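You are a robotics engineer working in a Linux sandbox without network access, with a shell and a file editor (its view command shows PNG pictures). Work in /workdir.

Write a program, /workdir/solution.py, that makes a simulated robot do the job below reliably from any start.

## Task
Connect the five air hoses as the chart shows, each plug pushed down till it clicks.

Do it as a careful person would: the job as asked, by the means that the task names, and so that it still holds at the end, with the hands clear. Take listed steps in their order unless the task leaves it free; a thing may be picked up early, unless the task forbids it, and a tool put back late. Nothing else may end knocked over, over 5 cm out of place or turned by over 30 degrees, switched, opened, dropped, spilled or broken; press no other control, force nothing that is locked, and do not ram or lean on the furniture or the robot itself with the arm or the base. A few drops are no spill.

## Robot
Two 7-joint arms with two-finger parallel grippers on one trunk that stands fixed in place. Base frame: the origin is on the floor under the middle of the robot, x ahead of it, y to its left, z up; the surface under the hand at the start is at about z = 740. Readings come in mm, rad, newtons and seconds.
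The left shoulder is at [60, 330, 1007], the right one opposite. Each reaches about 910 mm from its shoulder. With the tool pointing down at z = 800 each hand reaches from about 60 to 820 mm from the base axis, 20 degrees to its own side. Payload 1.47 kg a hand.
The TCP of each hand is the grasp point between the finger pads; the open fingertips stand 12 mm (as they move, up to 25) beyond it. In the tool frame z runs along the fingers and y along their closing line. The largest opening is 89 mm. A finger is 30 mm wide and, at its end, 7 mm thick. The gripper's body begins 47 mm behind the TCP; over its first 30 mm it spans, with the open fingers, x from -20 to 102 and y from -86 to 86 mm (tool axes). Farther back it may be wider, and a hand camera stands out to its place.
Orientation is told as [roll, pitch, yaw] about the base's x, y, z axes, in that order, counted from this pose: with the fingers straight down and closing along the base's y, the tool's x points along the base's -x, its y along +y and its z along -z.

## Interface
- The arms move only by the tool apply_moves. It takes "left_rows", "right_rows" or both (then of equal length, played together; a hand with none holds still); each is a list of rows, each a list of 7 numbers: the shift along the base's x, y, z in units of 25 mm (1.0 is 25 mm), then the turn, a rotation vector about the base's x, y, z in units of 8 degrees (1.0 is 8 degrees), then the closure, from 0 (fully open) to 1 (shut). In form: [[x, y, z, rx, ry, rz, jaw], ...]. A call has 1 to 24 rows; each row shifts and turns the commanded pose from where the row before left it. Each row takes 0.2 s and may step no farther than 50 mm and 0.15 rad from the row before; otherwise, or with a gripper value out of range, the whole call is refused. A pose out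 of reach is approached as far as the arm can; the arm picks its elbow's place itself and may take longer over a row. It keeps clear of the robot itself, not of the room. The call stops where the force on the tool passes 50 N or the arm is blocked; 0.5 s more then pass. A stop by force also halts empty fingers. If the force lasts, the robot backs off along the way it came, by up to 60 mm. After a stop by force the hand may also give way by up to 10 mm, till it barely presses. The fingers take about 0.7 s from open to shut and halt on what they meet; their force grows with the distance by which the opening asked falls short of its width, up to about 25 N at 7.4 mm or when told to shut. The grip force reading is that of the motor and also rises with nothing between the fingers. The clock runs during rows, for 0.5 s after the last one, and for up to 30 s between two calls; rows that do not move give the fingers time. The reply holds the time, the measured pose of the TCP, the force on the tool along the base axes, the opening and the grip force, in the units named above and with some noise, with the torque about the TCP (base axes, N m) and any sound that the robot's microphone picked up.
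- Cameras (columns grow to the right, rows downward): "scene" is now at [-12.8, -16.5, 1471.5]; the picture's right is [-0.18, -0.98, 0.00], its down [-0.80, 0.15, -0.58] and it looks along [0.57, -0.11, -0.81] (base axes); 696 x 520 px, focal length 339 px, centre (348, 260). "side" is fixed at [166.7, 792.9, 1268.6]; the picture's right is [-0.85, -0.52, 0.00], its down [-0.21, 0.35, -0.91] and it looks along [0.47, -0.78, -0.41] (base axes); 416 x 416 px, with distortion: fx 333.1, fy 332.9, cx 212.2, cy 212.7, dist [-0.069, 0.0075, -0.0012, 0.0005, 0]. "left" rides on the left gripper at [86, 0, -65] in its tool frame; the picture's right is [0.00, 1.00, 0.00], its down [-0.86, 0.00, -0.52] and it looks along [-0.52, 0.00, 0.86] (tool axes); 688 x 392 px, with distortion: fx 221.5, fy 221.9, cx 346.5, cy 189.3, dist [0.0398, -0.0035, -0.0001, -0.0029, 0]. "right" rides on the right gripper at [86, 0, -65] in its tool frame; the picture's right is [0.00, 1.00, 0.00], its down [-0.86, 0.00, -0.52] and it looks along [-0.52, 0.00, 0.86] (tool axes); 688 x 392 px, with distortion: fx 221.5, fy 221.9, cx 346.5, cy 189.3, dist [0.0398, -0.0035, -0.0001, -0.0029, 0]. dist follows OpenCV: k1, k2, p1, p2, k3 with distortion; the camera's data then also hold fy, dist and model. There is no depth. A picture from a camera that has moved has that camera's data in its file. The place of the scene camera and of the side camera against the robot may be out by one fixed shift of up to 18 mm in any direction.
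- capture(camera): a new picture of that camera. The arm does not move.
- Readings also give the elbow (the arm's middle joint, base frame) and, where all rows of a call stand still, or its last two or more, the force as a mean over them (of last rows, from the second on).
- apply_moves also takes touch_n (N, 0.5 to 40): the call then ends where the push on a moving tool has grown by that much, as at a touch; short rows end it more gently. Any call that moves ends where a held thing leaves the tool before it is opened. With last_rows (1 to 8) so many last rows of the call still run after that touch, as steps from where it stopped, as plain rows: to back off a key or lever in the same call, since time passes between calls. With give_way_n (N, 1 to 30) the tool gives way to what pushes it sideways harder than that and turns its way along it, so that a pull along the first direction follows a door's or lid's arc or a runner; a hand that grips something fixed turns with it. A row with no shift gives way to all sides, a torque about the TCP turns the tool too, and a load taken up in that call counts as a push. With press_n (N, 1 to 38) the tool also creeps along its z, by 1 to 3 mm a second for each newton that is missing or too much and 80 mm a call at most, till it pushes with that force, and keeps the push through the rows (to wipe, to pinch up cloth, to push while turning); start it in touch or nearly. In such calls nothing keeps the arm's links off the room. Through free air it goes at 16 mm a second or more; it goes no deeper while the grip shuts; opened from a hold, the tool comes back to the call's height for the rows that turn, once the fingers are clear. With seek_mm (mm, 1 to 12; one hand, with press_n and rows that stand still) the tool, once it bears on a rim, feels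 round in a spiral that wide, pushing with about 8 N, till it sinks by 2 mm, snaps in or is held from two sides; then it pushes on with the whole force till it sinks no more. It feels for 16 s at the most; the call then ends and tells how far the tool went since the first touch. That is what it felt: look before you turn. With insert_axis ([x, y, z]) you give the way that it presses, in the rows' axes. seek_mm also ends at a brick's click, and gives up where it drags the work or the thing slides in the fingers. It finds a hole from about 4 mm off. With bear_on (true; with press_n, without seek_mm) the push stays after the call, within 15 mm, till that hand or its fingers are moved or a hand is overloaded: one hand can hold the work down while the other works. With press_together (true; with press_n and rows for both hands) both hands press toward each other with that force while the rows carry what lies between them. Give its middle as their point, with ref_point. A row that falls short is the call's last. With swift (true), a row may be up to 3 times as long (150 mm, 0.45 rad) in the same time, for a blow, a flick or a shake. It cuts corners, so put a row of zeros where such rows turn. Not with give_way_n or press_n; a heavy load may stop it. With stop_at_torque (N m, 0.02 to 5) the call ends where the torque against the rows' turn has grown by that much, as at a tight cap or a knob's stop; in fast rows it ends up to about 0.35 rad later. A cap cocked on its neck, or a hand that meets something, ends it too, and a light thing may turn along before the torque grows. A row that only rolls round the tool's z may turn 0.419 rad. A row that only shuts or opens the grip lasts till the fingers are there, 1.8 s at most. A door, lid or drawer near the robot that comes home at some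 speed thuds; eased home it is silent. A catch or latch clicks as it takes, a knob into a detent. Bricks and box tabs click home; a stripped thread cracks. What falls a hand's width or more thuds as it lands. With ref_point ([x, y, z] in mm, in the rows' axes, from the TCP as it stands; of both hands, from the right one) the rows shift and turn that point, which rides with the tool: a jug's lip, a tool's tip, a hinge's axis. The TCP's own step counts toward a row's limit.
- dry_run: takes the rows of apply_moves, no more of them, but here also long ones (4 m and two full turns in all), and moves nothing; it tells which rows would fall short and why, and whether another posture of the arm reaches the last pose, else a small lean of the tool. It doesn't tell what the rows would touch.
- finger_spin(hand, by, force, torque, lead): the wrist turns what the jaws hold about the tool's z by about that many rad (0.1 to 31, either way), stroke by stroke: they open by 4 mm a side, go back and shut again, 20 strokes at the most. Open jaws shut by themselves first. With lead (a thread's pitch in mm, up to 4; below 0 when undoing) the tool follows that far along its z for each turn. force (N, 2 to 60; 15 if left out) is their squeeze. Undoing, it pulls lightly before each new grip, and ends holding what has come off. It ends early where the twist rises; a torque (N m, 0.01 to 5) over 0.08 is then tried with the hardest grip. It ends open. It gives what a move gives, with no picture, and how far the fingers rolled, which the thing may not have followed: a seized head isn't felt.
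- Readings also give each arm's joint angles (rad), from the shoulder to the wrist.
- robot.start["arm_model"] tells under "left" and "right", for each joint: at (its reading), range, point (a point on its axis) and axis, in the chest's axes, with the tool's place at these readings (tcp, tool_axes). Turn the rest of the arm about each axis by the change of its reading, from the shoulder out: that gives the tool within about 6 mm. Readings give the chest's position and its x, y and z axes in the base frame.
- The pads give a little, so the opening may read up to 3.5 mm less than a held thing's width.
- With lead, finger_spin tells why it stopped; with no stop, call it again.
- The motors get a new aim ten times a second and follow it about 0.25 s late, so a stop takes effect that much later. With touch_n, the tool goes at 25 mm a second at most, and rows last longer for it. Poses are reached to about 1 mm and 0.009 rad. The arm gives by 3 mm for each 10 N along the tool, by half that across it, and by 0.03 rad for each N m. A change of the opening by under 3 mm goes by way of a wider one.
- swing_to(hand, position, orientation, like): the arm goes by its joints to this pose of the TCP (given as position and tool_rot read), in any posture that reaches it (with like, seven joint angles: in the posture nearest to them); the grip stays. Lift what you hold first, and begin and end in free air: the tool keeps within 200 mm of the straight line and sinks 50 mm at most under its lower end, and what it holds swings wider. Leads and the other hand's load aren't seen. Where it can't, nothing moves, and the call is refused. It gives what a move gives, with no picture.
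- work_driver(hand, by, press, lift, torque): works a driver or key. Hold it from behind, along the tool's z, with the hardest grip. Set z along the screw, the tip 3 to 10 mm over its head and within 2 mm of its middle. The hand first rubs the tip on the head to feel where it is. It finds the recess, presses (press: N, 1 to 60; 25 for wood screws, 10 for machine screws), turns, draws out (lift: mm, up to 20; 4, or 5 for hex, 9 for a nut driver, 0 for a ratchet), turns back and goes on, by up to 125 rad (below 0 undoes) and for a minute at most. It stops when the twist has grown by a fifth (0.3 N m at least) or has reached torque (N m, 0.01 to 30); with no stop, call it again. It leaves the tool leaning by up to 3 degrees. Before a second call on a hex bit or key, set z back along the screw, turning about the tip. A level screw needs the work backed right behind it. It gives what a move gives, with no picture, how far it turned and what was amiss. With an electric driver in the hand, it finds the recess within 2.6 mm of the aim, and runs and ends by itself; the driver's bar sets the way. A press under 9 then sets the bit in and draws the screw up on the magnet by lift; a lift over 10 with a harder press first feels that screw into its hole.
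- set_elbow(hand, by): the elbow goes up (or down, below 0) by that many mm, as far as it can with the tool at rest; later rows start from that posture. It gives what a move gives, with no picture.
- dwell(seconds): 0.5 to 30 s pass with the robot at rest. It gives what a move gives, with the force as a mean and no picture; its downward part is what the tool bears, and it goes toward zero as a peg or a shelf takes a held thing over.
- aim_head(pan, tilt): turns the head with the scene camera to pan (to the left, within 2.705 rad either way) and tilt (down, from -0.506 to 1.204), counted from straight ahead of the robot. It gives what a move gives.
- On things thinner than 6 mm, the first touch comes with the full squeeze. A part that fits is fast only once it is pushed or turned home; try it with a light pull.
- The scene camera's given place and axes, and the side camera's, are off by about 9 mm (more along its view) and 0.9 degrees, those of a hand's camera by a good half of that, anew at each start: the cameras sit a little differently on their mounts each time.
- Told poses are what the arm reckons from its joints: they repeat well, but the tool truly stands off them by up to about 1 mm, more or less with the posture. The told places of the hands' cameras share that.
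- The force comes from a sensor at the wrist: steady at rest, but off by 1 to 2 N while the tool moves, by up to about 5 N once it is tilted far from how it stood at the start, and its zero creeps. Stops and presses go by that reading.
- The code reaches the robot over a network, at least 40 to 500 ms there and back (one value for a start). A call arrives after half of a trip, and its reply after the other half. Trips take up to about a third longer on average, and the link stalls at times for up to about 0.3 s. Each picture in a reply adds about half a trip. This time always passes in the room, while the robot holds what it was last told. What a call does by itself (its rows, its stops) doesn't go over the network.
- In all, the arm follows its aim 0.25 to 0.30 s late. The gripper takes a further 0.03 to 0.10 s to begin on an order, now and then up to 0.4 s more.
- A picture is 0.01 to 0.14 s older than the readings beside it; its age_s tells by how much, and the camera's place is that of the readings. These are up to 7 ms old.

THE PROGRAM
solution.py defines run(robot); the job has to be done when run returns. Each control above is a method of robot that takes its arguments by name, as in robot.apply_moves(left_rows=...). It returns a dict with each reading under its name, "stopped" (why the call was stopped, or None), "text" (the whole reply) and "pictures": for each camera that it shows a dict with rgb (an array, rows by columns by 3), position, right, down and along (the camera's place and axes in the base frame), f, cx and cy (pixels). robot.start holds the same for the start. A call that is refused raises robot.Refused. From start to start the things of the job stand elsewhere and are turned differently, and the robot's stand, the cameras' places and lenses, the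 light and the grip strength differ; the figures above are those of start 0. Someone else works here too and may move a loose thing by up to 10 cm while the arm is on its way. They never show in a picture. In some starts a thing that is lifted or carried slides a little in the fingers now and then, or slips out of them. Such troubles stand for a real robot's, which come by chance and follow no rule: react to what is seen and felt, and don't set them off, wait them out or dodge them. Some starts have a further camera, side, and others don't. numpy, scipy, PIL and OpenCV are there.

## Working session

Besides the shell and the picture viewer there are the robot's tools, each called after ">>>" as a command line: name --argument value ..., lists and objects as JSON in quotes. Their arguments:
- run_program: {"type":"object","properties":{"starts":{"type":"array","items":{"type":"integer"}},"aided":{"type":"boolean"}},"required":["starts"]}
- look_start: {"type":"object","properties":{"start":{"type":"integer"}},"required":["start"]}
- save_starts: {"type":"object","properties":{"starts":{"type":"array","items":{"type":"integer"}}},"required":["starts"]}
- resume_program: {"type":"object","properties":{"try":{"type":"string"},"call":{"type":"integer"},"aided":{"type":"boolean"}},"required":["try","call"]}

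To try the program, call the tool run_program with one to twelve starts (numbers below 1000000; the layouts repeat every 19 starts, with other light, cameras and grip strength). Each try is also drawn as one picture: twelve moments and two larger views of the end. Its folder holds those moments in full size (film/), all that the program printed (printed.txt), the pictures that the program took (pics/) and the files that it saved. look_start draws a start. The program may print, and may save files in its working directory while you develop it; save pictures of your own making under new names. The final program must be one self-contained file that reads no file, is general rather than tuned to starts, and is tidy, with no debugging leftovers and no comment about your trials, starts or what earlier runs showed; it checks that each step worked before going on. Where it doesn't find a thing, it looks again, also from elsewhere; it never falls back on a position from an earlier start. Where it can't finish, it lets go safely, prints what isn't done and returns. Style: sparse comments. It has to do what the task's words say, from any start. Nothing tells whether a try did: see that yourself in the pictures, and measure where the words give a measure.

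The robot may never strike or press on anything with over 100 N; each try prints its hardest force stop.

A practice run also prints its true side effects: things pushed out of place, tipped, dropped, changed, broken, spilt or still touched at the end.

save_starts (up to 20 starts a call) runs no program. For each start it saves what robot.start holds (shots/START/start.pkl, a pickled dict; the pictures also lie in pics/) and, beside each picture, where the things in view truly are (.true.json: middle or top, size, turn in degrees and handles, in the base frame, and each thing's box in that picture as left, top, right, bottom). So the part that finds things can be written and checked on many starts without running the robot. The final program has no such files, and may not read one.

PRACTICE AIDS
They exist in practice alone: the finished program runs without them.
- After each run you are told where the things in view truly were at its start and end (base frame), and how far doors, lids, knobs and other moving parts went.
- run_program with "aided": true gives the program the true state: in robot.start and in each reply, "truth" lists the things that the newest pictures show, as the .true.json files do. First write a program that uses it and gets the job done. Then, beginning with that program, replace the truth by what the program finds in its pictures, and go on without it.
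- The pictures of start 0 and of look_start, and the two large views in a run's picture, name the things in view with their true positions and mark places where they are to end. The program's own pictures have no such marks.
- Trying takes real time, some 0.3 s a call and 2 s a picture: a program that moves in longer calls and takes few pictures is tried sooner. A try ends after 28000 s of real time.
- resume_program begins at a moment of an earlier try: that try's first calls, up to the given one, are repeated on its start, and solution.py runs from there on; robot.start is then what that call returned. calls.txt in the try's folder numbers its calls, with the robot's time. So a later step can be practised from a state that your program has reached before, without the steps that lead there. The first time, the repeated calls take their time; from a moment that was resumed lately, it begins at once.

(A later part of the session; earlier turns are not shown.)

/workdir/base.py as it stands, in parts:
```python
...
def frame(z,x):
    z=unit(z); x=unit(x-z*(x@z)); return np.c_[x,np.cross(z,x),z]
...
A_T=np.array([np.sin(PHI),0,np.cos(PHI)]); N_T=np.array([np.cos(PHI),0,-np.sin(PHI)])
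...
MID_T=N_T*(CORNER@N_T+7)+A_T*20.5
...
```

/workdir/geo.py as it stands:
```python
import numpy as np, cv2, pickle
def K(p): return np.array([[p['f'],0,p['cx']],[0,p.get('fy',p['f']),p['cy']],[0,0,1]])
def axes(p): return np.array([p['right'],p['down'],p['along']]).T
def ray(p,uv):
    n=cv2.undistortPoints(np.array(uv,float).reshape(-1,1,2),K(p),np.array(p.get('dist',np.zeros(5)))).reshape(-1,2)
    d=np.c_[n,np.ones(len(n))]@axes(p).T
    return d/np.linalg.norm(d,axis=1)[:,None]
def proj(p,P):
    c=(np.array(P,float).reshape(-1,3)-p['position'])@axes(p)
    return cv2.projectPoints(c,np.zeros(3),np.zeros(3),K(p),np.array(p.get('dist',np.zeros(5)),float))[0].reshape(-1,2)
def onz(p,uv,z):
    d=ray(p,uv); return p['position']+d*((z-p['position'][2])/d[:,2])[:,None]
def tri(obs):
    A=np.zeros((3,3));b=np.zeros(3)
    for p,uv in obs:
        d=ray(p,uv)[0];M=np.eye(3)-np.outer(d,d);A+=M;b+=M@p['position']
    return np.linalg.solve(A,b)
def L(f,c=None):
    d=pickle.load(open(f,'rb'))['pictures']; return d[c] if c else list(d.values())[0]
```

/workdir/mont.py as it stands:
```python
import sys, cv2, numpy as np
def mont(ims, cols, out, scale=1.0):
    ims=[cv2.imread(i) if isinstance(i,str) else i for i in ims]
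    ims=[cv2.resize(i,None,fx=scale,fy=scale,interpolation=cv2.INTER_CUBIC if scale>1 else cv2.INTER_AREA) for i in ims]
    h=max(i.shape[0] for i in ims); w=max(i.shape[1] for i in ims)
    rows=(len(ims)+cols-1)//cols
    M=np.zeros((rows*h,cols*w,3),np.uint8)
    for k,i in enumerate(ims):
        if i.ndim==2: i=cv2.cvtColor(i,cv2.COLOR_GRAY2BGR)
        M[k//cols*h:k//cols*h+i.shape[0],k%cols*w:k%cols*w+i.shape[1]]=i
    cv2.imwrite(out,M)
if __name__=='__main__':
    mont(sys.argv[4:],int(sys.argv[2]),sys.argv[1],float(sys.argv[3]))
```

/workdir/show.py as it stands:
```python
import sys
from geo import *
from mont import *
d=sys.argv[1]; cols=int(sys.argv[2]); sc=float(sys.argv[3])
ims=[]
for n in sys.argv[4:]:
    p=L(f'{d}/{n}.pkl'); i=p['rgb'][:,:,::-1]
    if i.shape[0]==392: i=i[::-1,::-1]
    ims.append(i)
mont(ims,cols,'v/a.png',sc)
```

>>> run_program --starts '[0]' --aided true

```text
start 0: the program ran to its end; ended at 39 s after 23 calls; force stops 0; side effects: none; picture: runs/004_start0/film.png
truly, at the start (base frame, mm): white air hose middle [556.0, 119.0, 744.0]; white hose plug middle [561.0, 274.0, 748.0], turned 178.0 degrees; white hose plug middle [551.0, -37.0, 748.0], turned 178.0 degrees; green air hose middle [578.0, -290.0, 744.0]; green hose plug middle [566.0, -135.0, 748.0], turned -176.0 degrees; green hose plug middle [589.0, -445.0, 748.0], turned -176.0 degrees; red air hose middle [512.0, -330.0, 744.0]; red hose plug middle [513.0, -175.0, 748.0], turned 180.0 degrees; red hose plug middle [510.0, -486.0, 748.0], turned 180.0 degrees; blue air hose middle [426.0, 40.0, 744.0]; blue hose plug middle [477.0, 187.0, 748.0], turned 161.0 degrees; blue hose plug middle [375.0, -107.0, 748.0], turned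 161.0 degrees; yellow air hose middle [463.0, -207.0, 744.0]; yellow hose plug middle [454.0, -52.0, 748.0], turned -176.0 degrees; yellow hose plug middle [472.0, -362.0, 748.0], turned -176.0 degrees
truly, at the end (base frame, mm): white air hose middle [556.0, 119.0, 744.0]; white hose plug middle [561.0, 274.0, 748.0], turned 178.0 degrees; white hose plug middle [551.0, -37.0, 748.0], turned 178.0 degrees; green air hose middle [578.0, -290.0, 744.0]; green hose plug middle [566.0, -135.0, 748.0], turned -176.0 degrees; green hose plug middle [589.0, -445.0, 748.0], turned -176.0 degrees; red air hose middle [513.0, -330.0, 744.0]; red hose plug middle [514.0, -174.0, 748.0], turned 180.0 degrees; red hose plug middle [510.0, -486.0, 748.0], turned 179.0 degrees; blue air hose middle [426.0, 40.0, 744.0]; blue hose plug middle [477.0, 187.0, 748.0], turned 161.0 degrees; blue hose plug middle [375.0, -107.0, 748.0], turned 161.0 degrees; yellow air hose middle [627.0, -185.0, 812.0]; yellow hose plug middle [695.0, -105.0, 776.0], turned -2.0 degrees; yellow hose plug middle [522.0, -277.0, 755.0], turned 123.0 degrees; hose chart middle [902.0, 275.0, 873.0], turned -89.0 degrees
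-72.6, 765.6] [0.002, 0.997, -1.518] F [0.1, 0.3, 0.7] w 30.7 []
right t 12.9 to [455.7 -72.6 766.6] at [455.6, -72.5, 766.9] [0.0, 0.997, -1.51] F [-0.1, 0.0, 0.0] w 30.7 []
right grip 1.0 15.8 24.6 [-0.1, 0.1, 0.1] [455.7, -72.6, 766.8] None
   TRUTH [([454.0, -52.0, 748.0], 180.0, 90), ([472.0, -362.0, 748.0], -177.0, 90)]
right t 17.0 to [455.2 -72.5 837.2] at [455.0, -72.7, 837.5] [-0.009, 0.993, -1.513] F [0.3, -0.4, -0.3] w 15.8 []
right t 21.1 to [ 555.3 -104.   858. ] at [556.1, -104.9, 858.3] [0.003, -0.576, -0.002] F [0.4, -0.2, -0.7] w 15.8 []
[2.777, -0.304, -2.33, 2.246, -1.326, 0.424, -1.595]
right t 23.6 to [ 675.3 -104.   818. ] at [674.5, -102.9, 817.3] [0.0, -0.577, 0.003] F [0.5, 0.0, -0.2] w 15.8 []
   TRUTH [([694.0, -104.0, 797.0], -1.0, 1), ([522.0, -277.0, 755.0], 122.0, 69)]
STOP stopped in row 9 (right hand): the force on the tool changed by as much as was asked; the commanded pose now lies on the row's line, as far along as the tool got
right t 27.3 to [ 675.3 -104.   794. ] at [676.0, -105.3, 804.8] [-0.002, -0.579, 0.005] F [1.0, -0.5, 0.0] w 15.8 []
   TXT ['right_position: [676.0, -105.3, 804.8]', 'right_tool_rot: [-0.002, -0.579, 0.005]', 'right_wrist_force: [1.0, -0.5, 0.0]', 'right_ft_torque: [0.05, 0.02, 0.03]', 'right_grip_width: 15.8', 'right_grip_force: 24.9', "stopped in row 9 (right hand): the force on the tool changed by as much as was asked; the commanded pose now lies on the row's line, as far along as the tool got"]
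   TRUTH [([695.0, -105.0, 784.0], -1.0, 0), ([522.0, -277.0, 755.0], 123.0, 68)]
   TXT ['right_position: [675.7, -104.6, 795.1]', 'right_tool_rot: [0.0, -0.627, -0.019]', 'right_wrist_force: [0.8, -0.4, 1.1]', 'right_mean force: [-1.02, -2.38, 9.27]', 'right_ft_torque: [0.02, 0.09, 0.02]', 'right_grip_width: 15.8', 'right_grip_force: 25.2', 'the right tool went since the first touch: [-0.1, 0.5, -6.9]', 'heard: snap', 'stopped in row 3 (right hand): it sank and bears again, or is held from two sides; the commanded pose is now the measured one']
   TRUTH [([695.0, -105.0, 776.0], -2.0, 1), ([522.0, -277.0, 755.0], 123.0, 68)]
right grip 0.68 28.7 0.0 [0.4, -0.2, 0.2] [675.6, -104.6, 795.0] None
right t 35.6 to [ 642.9 -104.6  845.3] at [642.6, -104.8, 845.1] [0.0, -0.578, -0.002] F [0.6, -0.2, 0.0] w 28.7 []
right t 37.9 to [ 560 -200  950] at [560.3, -199.9, 950.1] [0.004, -0.002, 0.003] F [0.3, -0.2, -0.1] w 88.4 []
   TRUTH [([695.0, -105.0, 776.0], -2.0, 1), ([522.0, -277.0, 755.0], 123.0, 68)]
```

```bash
cd /workdir; d=$(ls -d runs/* | tail -1); cat $d/printed.txt | cut -c1-420 | head -14; python3 show.py $d 3 0.95 a0 a1 a2 a3 a4 a5 a6 a7 a8
```

```text
left t 4.4 to [560 120 900] at [559.6, 119.9, 899.6] [0.003, -0.176, -1.049] F [-0.2, -0.1, -0.1] w 88.8 []
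right t 8.1 to [455.2 -72.5 827.2] at [455.3, -72.1, 827.9] [0.002, 0.991, -1.508] F [0.0, 0.2, 0.0] w 30.7 []
[2.136, -0.848, -1.861, 2.433, 0.538, 0.374, -2.021]
right t 9.5 to [455.2 -72.5 775.2] at [455.1, -71.9, 774.8] [0.0, 0.998, -1.517] F [-0.1, -0.1, -0.3] w 30.7 []
STOP stopped in row 7 (right hand): the force on the tool changed by as much as was asked; the commanded pose now lies on the row's line, as far along as the tool got
right t 11.8 to [455.2 -72.5 762.2] at [455.7, -72.6, 765.6] [0.002, 0.997, -1.518] F [0.1, 0.3, 0.7] w 30.7 []
right t 12.9 to [455.7 -72.6 766.6] at [455.6, -72.5, 766.9] [0.0, 0.997, -1.51] F [-0.1, 0.0, 0.0] w 30.7 []
right grip 1.0 15.8 24.6 [-0.1, 0.1, 0.1] [455.7, -72.6, 766.8] None
   TRUTH [([454.0, -52.0, 748.0], 180.0, 90), ([472.0, -362.0, 748.0], -177.0, 90)]
right t 17.0 to [455.2 -72.5 837.2] at [455.0, -72.7, 837.5] [-0.009, 0.993, -1.513] F [0.3, -0.4, -0.3] w 15.8 []
right t 21.1 to [ 555.3 -104.   858. ] at [556.1, -104.9, 858.3] [0.003, -0.576, -0.002] F [0.4, -0.2, -0.7] w 15.8 []
[2.777, -0.304, -2.33, 2.246, -1.326, 0.424, -1.595]
right t 23.6 to [ 675.3 -104.   818. ] at [674.5, -102.9, 817.3] [0.0, -0.577, 0.003] F [0.5, 0.0, -0.2] w 15.8 []
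   TRUTH [([694.0, -104.0, 797.0], -1.0, 1), ([522.0, -277.0, 755.0], 122.0, 69)]
```

View /workdir/v/a.png

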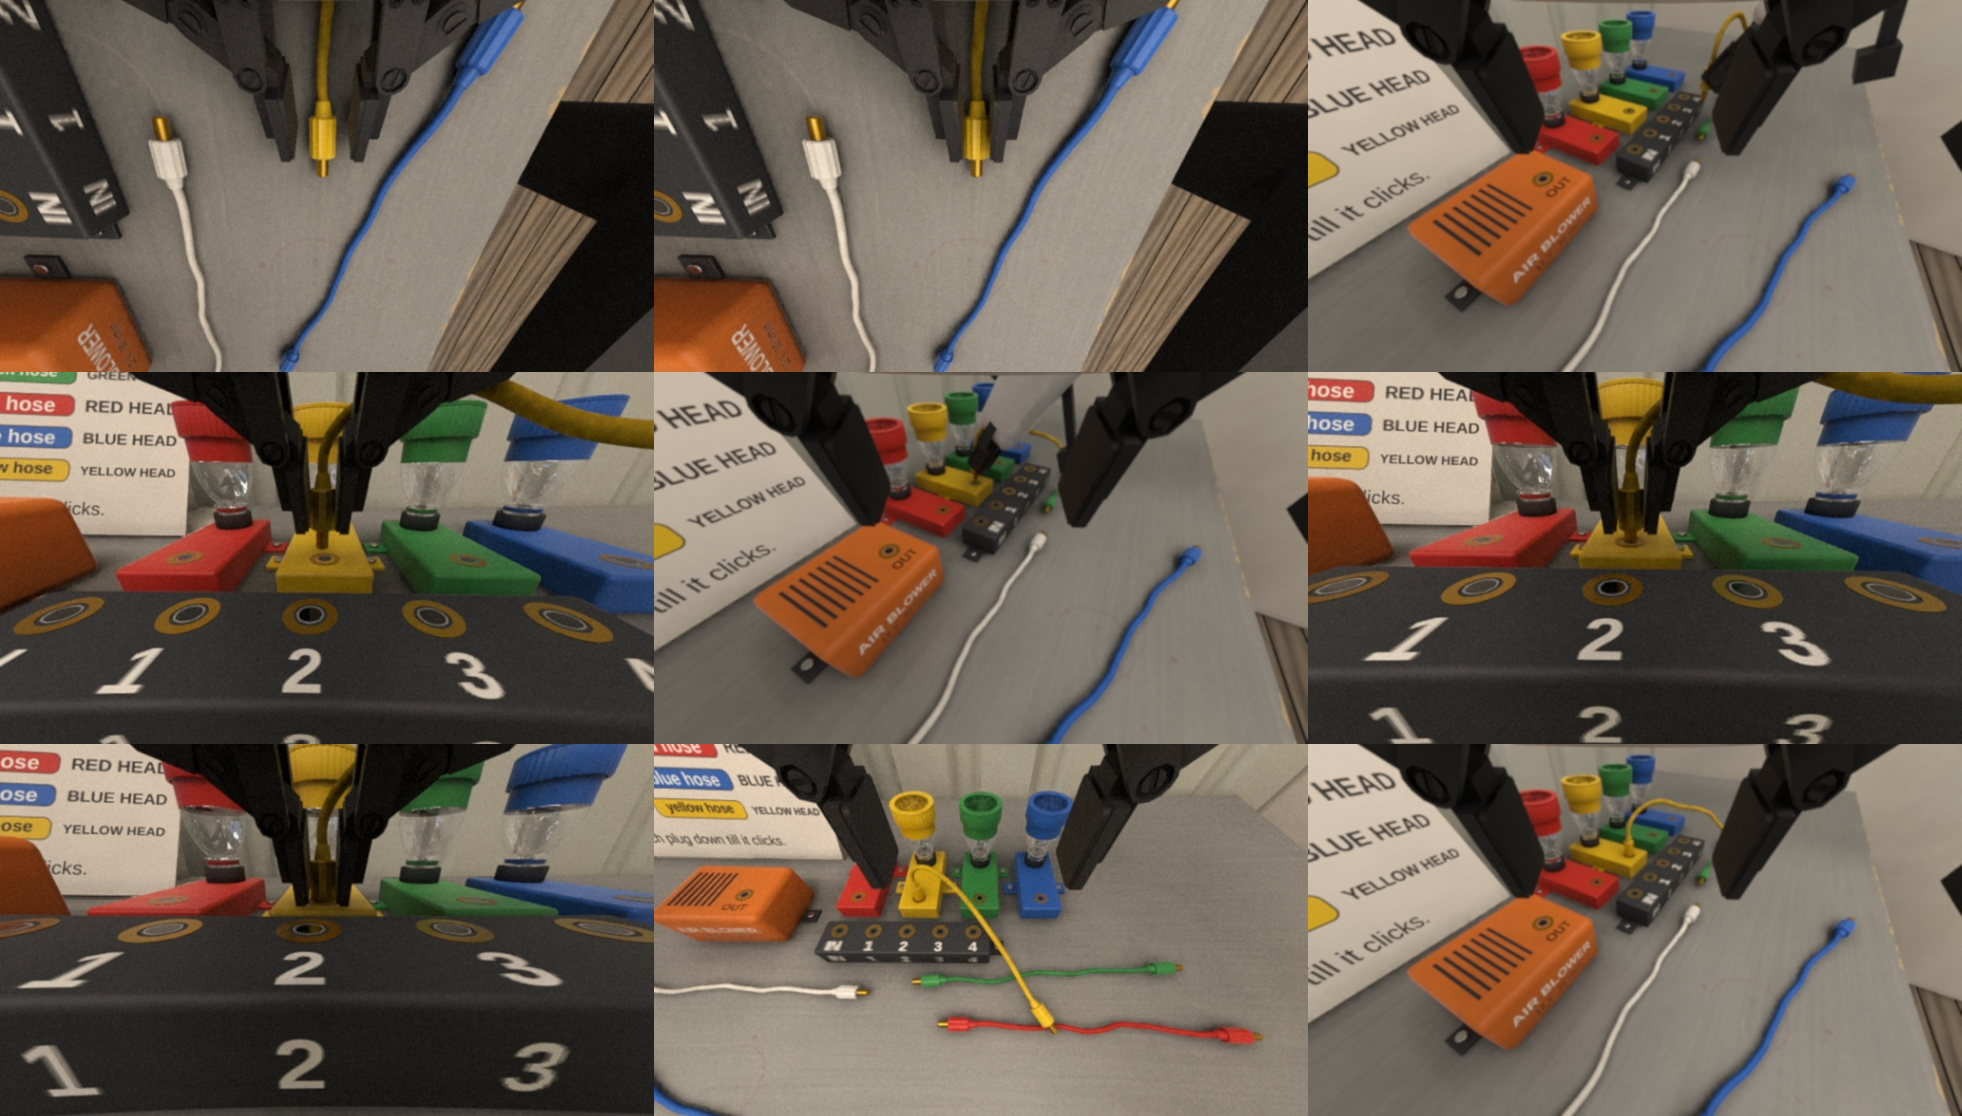

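```bash
cd /workdir; python3 -c "
from geo import *
from mont import *
import json
ims=[]
for i in range(19):
  c='left' if i%2 else 'right'
  p=L(f'shots/{i}/start.pkl',c)
  T=[t['centre'] for t in json.load(open(f'shots/{i}/pics/000_{c}.true.json'))['things'] if 'plug' in t['name']]
  im=cv2.resize(p['rgb'][:,:,::-1],None,fx=1.3,fy=1.3,interpolation=cv2.INTER_CUBIC)
  for u in proj(p,T): cv2.circle(im,tuple(np.round((u+.5)*1.3-.5).astype(int)),1,(255,0,255),-1)
  x0=100 if c=='left' else 300
  ims.append(im[110:400,x0:x0+490][::-1,::-1])
mont(ims,4,'v/a.png')
"
```

```text
(no output)
```

View /workdir/v/a.png

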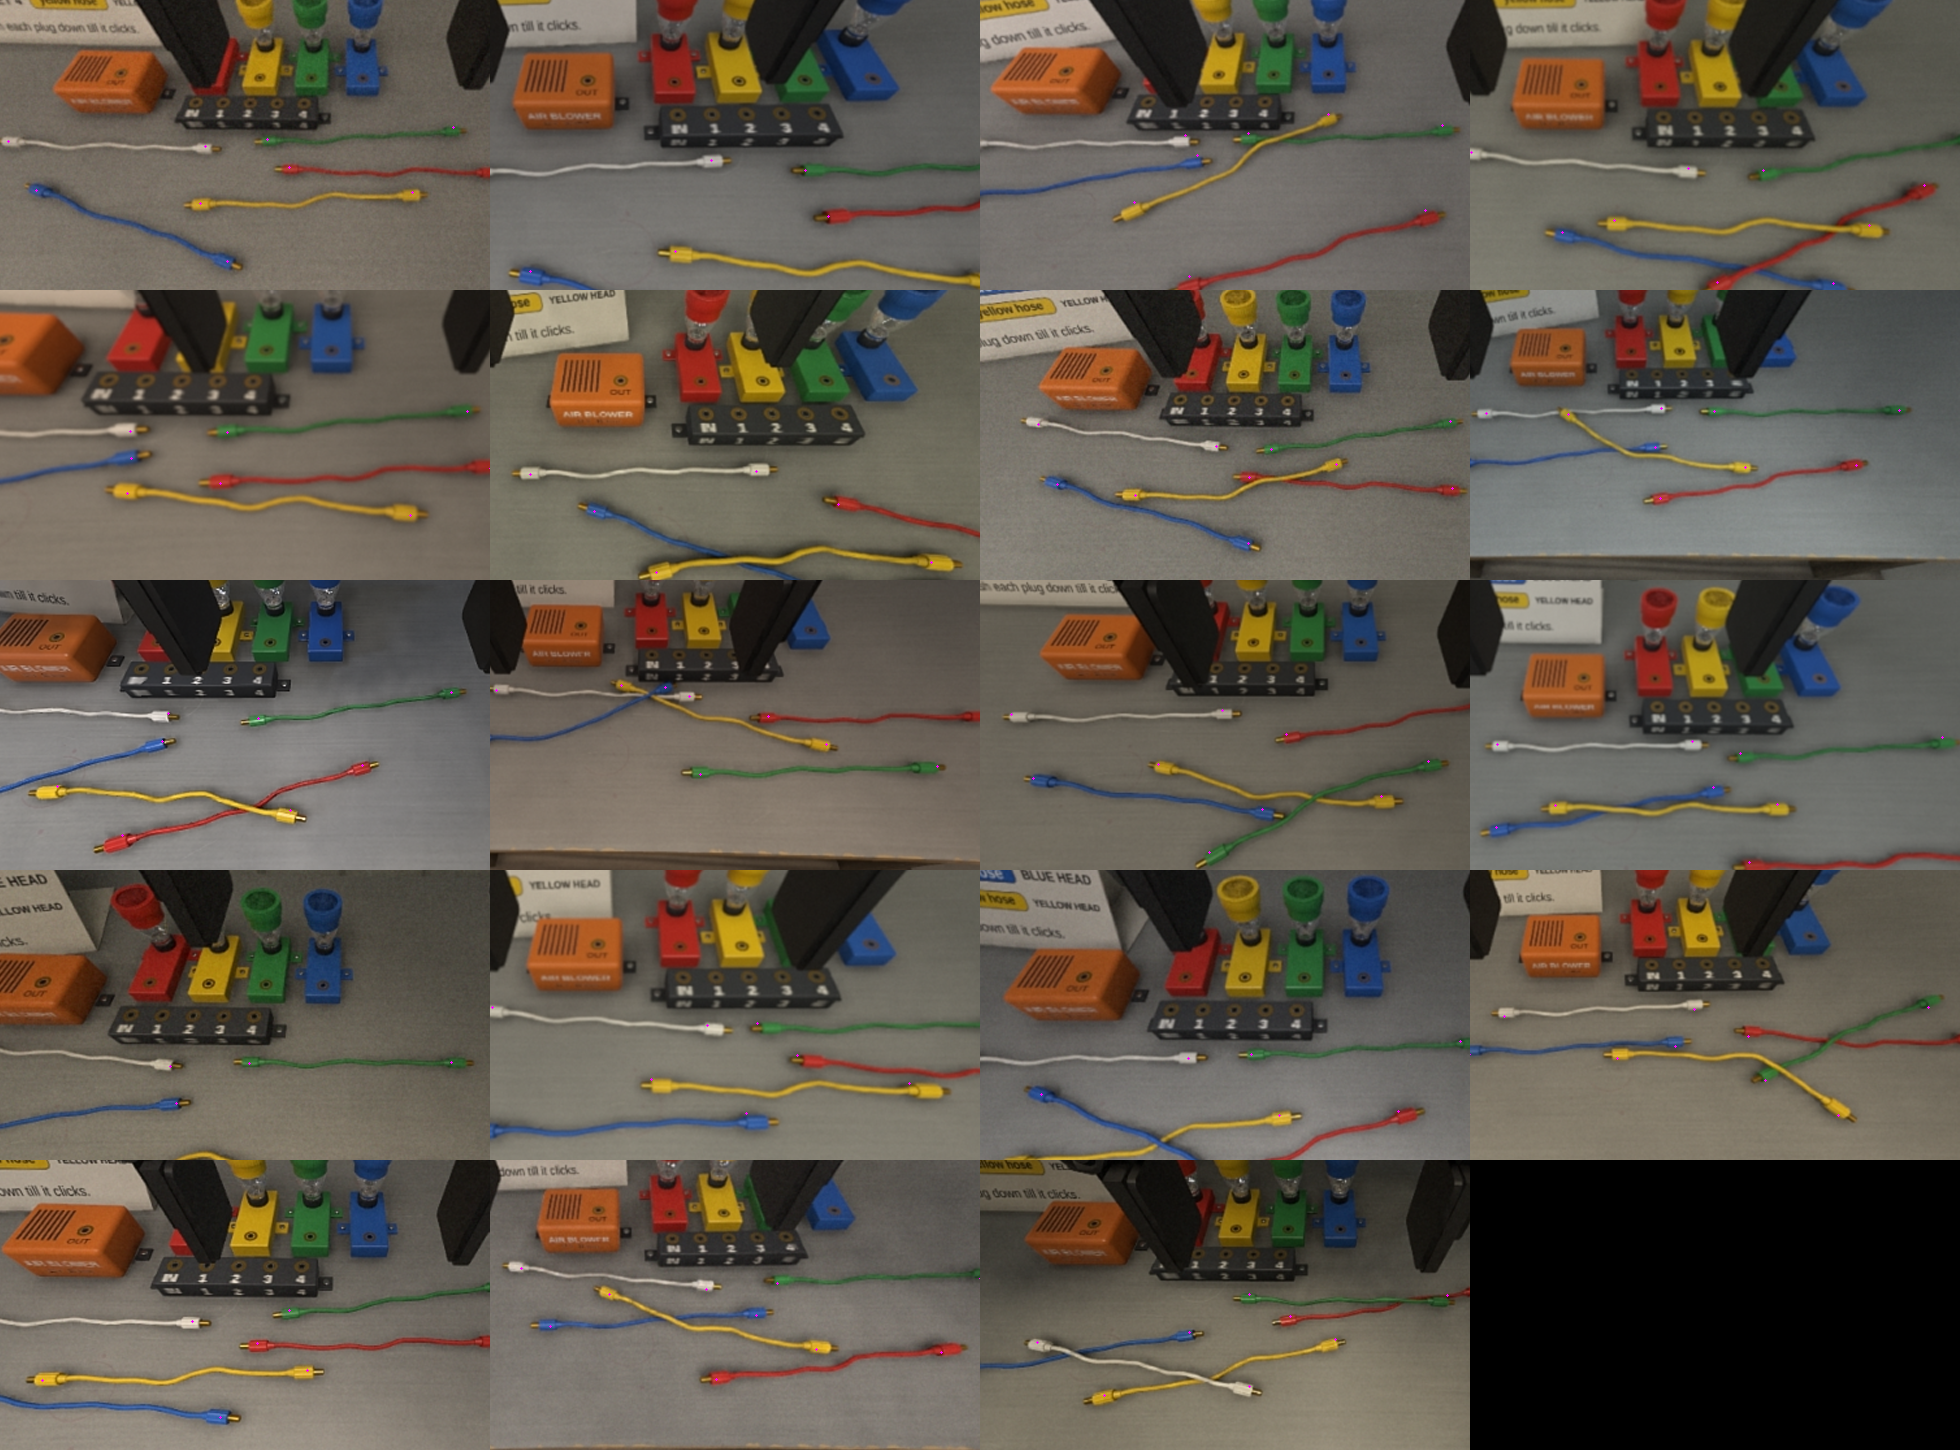

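```bash
cd /workdir; mkdir -p src; cat > src/a_head.py <<'E'
"""Connect the five air hoses as the chart shows.

A plug is taken with the hand leaning along it, so that a quarter turn stands it pin-down
over its socket. Lengths are in mm; poses are (position, rotation matrix) in the base frame.
"""
import itertools

import cv2
import numpy as np
from scipy import ndimage, optimize
from scipy.spatial.transform import Rotation

X, Y, Z = np.eye(3)
DOWN = np.diag([-1.0, 1.0, -1.0])
SIDE = {"left": 1.0, "right": -1.0}


class Trouble(Exception):
    """A step did not work."""


def unit(v):
    v = np.asarray(v, float)
    return v / np.linalg.norm(v, axis=-1, keepdims=True)


def norm(v):
    return np.linalg.norm(v, axis=-1)


def spin(rotvec):
    return cv2.Rodrigues(np.asarray(rotvec, float))[0]


def turn(axis, degrees):
    return spin(unit(axis) * np.radians(degrees))


def between(R_from, R_to):
    return Rotation.from_matrix(R_to @ R_from.T).as_rotvec()


def bearing(degrees):
    return turn(Z, degrees) @ X


def heading(v):
    return np.degrees(np.arctan2(v[1], v[0]))


def wrap(degrees):
    return (degrees + 180) % 360 - 180


def angle(a, b):
    return np.degrees(np.arccos(np.clip(unit(a) @ unit(b), -1, 1)))


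def attitude(yaw, pitch):
    return turn(Z, yaw) @ turn(Y, pitch) @ DOWN
E
cat > src/b_kin.py <<'E'
class Kinematics:
    """One arm's chain of joints, to judge beforehand what it can reach."""

    def __init__(self, start, hand):
        model = start["arm_model"][hand]
        chest, axes = np.array(start["chest position"]), np.array(start["chest axes"])
        self.at = np.array(model["at"])
        self.low, self.high = np.array(model["range"]).T
        self.points = chest + np.array(model["point"]) @ axes
        self.axes = unit(np.array(model["axis"]) @ axes)
        self.tcp = chest + np.array(model["tcp"]) @ axes
        self.tool = (np.array(model["tool_axes"]) @ axes).T
        self.shoulder = self.points[0]

    def forward(self, q):
        R, t = np.eye(3), np.zeros(3)
        points, axes = np.empty((7, 3)), np.empty((7, 3))
        for i in range(7):
            points[i], axes[i] = R @ self.points[i] + t, R @ self.axes[i]
            R = R @ spin(self.axes[i] * (q[i] - self.at[i]))
            t = points[i] - R @ self.points[i]
        return R @ self.tcp + t, R @ self.tool, points, axes

    def solve(self, p, R, q, steps=40, margin=0.06):
        """Joint angles near q that give the pose with the elbow high, or None."""
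        q = np.array(q, float)
        low, high = self.low + margin, self.high - margin
        for i in range(steps):
            at, R_at, points, axes = self.forward(q)
            error = np.r_[(p - at) / 300, cv2.Rodrigues(R @ R_at.T)[0].ravel()]
            size = norm(error)
            if size < 0.003 and i >= steps // 3:
                return q
            J = np.r_[np.cross(axes, at - points).T / 300, axes.T]
            lift = np.zeros(7)
            if i < steps // 3:
                lift[:3] = np.cross(axes[:3], points[3] - points[:3])[:, 2] / 400
            error *= min(1, 0.5 / max(size, 1e-9))
            for _ in range(2):
                step = lift + J.T @ np.linalg.solve(J @ J.T + 4e-4 * np.eye(6), error - J @ lift)
                stuck = ((q <= low) & (step < 0)) | ((q >= high) & (step > 0))
                if not stuck.any():
                    break
                J[:, stuck], lift[stuck] = 0, 0
            q = np.clip(q + step * min(1, 0.6 / max(abs(step).max(), 1e-9)), low, high)
        return None
E
cat src/a_head.py src/b_kin.py > k.py; cat > t1.py <<'E'
from k import *
import pickle,time
np.set_printoptions(precision=2,suppress=True,linewidth=200)
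s=pickle.load(open('shots/0/start.pkl','rb'))
k=Kinematics(s,'right')
p,R,pts,_=k.forward([2.618, -0.742, -2.354, 1.965, -1.714, 0.489, -1.625]);print(p,Rotation.from_matrix(R@DOWN.T).as_euler('xyz'),pts[3],pts[4])
for h in SIDE:
  kk=Kinematics(s,h)
  for q in ([0,0,0,2,0,1.14,0],[0.5,0,0,2,0,1.14,0],[0,0.5,0,2,0,1.14,0],[0,0,0,2,0,1.14,0.5],[0,0,0,1,0,1.14,0]):
    p,R,pts,_=kk.forward(q);print(h,q,p,Rotation.from_matrix(R@DOWN.T).as_euler('xyz'),pts[3],pts[4])
print(max(norm(k.forward([0,0,0,a,0,0,0])[2][4]-k.shoulder) for a in np.linspace(0,3.15,60)))
for i in range(19):
    d=pickle.load(open(f'shots/{i}/start.pkl','rb'))
    if i%3==0:print(d['left_joint angles'],d['right_joint angles'])
E
python3 t1.py
```

```text
[ 659.08 -195.47  785.91] [-0.02 -0.6   0.  ] [ 273.65 -410.26 1198.17] [ 516.98 -267.72  988.99]
left [0, 0, 0, 2, 0, 1.14, 0] [532.74 330.17 981.59] [0.   0.   3.14] [ 112.56  330.19 1300.25] [ 456.19  330.13 1228.21]
left [0.5, 0, 0, 2, 0, 1.14, 0] [474.87 103.57 981.59] [0.   0.   2.64] [ 106.14  305.02 1300.25] [ 407.67  140.23 1228.21]
left [0, 0.5, 0, 2, 0, 1.14, 0] [462.6  330.19 758.12] [ 0.   -0.5   3.14] [ 246.63  330.16 1239.21] [ 513.65  330.12 1011.24]
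left [0, 0, 0, 2, 0, 1.14, 0.5] [532.72 330.18 981.59] [ 0.    0.   -2.64] [ 112.56  330.19 1300.25] [ 456.19  330.13 1228.21]
left [0, 0, 0, 1, 0, 1.14, 0] [ 607.73  330.15 1481.64] [-0.    1.    3.14] [ 112.56  330.19 1300.25] [ 358.84  330.14 1550.48]
right [0, 0, 0, 2, 0, 1.14, 0] [ 532.47 -329.86  981.51] [-0.    0.    3.14] [ 112.47 -329.84 1300.21] [ 456.11 -329.95 1228.14]
right [0.5, 0, 0, 2, 0, 1.14, 0] [ 474.64 -103.31  981.51] [-0.    0.   -2.64] [ 106.05 -304.65 1300.21] [ 407.67 -140.   1228.14]
right [0, 0.5, 0, 2, 0, 1.14, 0] [ 462.3  -329.85  758.11] [-0.   -0.5   3.14] [ 246.51 -329.86 1239.16] [ 513.53 -329.96 1011.16]
right [0, 0, 0, 2, 0, 1.14, 0.5] [ 532.48 -329.86  981.51] [-0.    0.    2.64] [ 112.47 -329.84 1300.21] [ 456.11 -329.95 1228.14]
right [0, 0, 0, 1, 0, 1.14, 0] [ 607.57 -329.88 1481.43] [-0.    1.    3.14] [ 112.47 -329.84 1300.21] [ 358.78 -329.94 1550.43]
648.7465416244315
[0.635, -0.176, 0.056, 1.911, 0.012, 1.403, -2.452] [1.306, -0.738, -0.724, 2.145, -0.463, 1.59, -2.426]
[0.717, -0.133, -0.204, 1.97, -0.03, 1.302, -2.621] [1.66, -0.77, -1.028, 2.094, -0.639, 1.52, -2.318]
[0.501, -0.059, 0.045, 1.913, 0.003, 1.288, -2.597] [1.332, -0.696, -0.726, 2.079, -0.442, 1.616, -2.428]
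[1.34, -0.654, -0.78, 2.182, -0.445, 1.466, -2.419] [0.611, -0.187, 0.068, 1.929, 0.014, 1.398, -2.463]
[0.92, -0.145, -0.393, 1.937, -0.058, 1.339, -2.597] [1.529, -0.806, -0.878, 1.998, -0.595, 1.703, -2.4]
[1.426, -0.864, -0.763, 2.159, -0.559, 1.665, -2.332] [0.457, -0.047, 0.094, 1.943, 0.003, 1.246, -2.592]
[0.7, -0.168, -0.22, 2.112, -0.038, 1.194, -2.644] [1.571, -0.792, -0.941, 2.08, -0.611, 1.593, -2.353]
```

```bash
cd /workdir; cat > t1.py <<'E'
from k import *
import pickle,time
from base import A_T,N_T,MID_T
np.set_printoptions(precision=2,suppress=True,linewidth=200)
s=pickle.load(open('shots/0/start.pkl','rb'))
k=Kinematics(s,'right')
def pose(c,a,n):
    R=np.c_[a,n,np.cross(a,n)]@np.c_[A_T,N_T,np.cross(A_T,N_T)].T
    return c-R@MID_T,R
t=time.time()
for dip in (0,15):
  print('dip',dip,'headings 60..300 step 15')
  for x in (620,540,460,380):
    line=f'{x}: '
    for y in (300,200,100,0,-100,-200,-300,-450):
        for h in range(60,301,15):
            a=bearing(h)*np.cos(np.radians(dip))-Z*np.sin(np.radians(dip)); n=unit(Z-a*a[2])
            p,R=pose(np.array([x,y,748.]),a,n)
            ok=0
            for sg in (1,-1):
                q=k.solve(p,R,[0.5,0.3,0,1.7,0,1.4,2*sg])
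                if q is not None: ok|=1 if q[6]+q[4]*np.cos(q[5])>0 else 2
            line+='.+-#'[ok]
        line+='|'
    print(line)
print(time.time()-t)
print('insert, lean 90..270')
for x in (770,700,630):
    line=f'{x}: '
    for y in (300,200,100,0,-100,-200,-300):
        for h in range(90,271,15):
            p,R=pose(np.array([x,y,778.]),-Z,bearing(h))
            ok=0
            for sg in (1,-1):
                q=k.solve(p,R,[0.5,0.3,0,1.7,0,1.4,2*sg])
                if q is not None: ok|=1 if q[6]+q[4]*np.cos(q[5])>0 else 2
            line+='.+-#'[ok]
        line+='|'
    print(line)
E
python3 t1.py
```

```text
dip 0 headings 60..300 step 15
620: ---..............|----.............|-----............|-----...........+|-----..........++|-----.........+++|-#---........++++|#---........++++#|
540: -#--.............|--#--............|------...........|------.........++|-------.......+++|-------.....+++++|-------...+++++++|#----.....++++++#|
460: ###--............|--##--...........|-------.........+|--------......+++|---------###+++++|-------######++++|-----#######+++++|----#######+++++#|
380: +-##--...........|#-##---..........|--#------......++|--#-------###++++|-------########++|-----##########++|----##########+++|--##########++++#|
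dip 15 headings 60..300 step 15
620: --...............|----.............|-----............|------.........++|------........+++|------......+++++|------.....++++++|-----......++++##|
540: ----.............|-----............|------..........+|--------......+++|---------..++++++|--------###++++++|------#####++++++|------####+++++##|
460: -----............|-------..........|--------.......++|--#-------##+++++|--------#####++++|------#######++++|-----#######+++++|----#######+++++#|
380: #-#----..........|---#----.........|--##-------..++++|--#------#####+++|--#----########++|------########+++|----##########+++|---#########+++++|
9.839386224746704
insert, lean 90..270
770: .............|.............|......--##+..|....---###++.|...---###++++|..---####++++|.----###+++++|
700: .............|......--##++.|....---###+++|...----###+++|.-----####+++|-----####++++|-----####++++|
630: ........-#++.|.....---###++|...----####++|.------###+++|------####+++|-----#####+++|----#####++#+|
```

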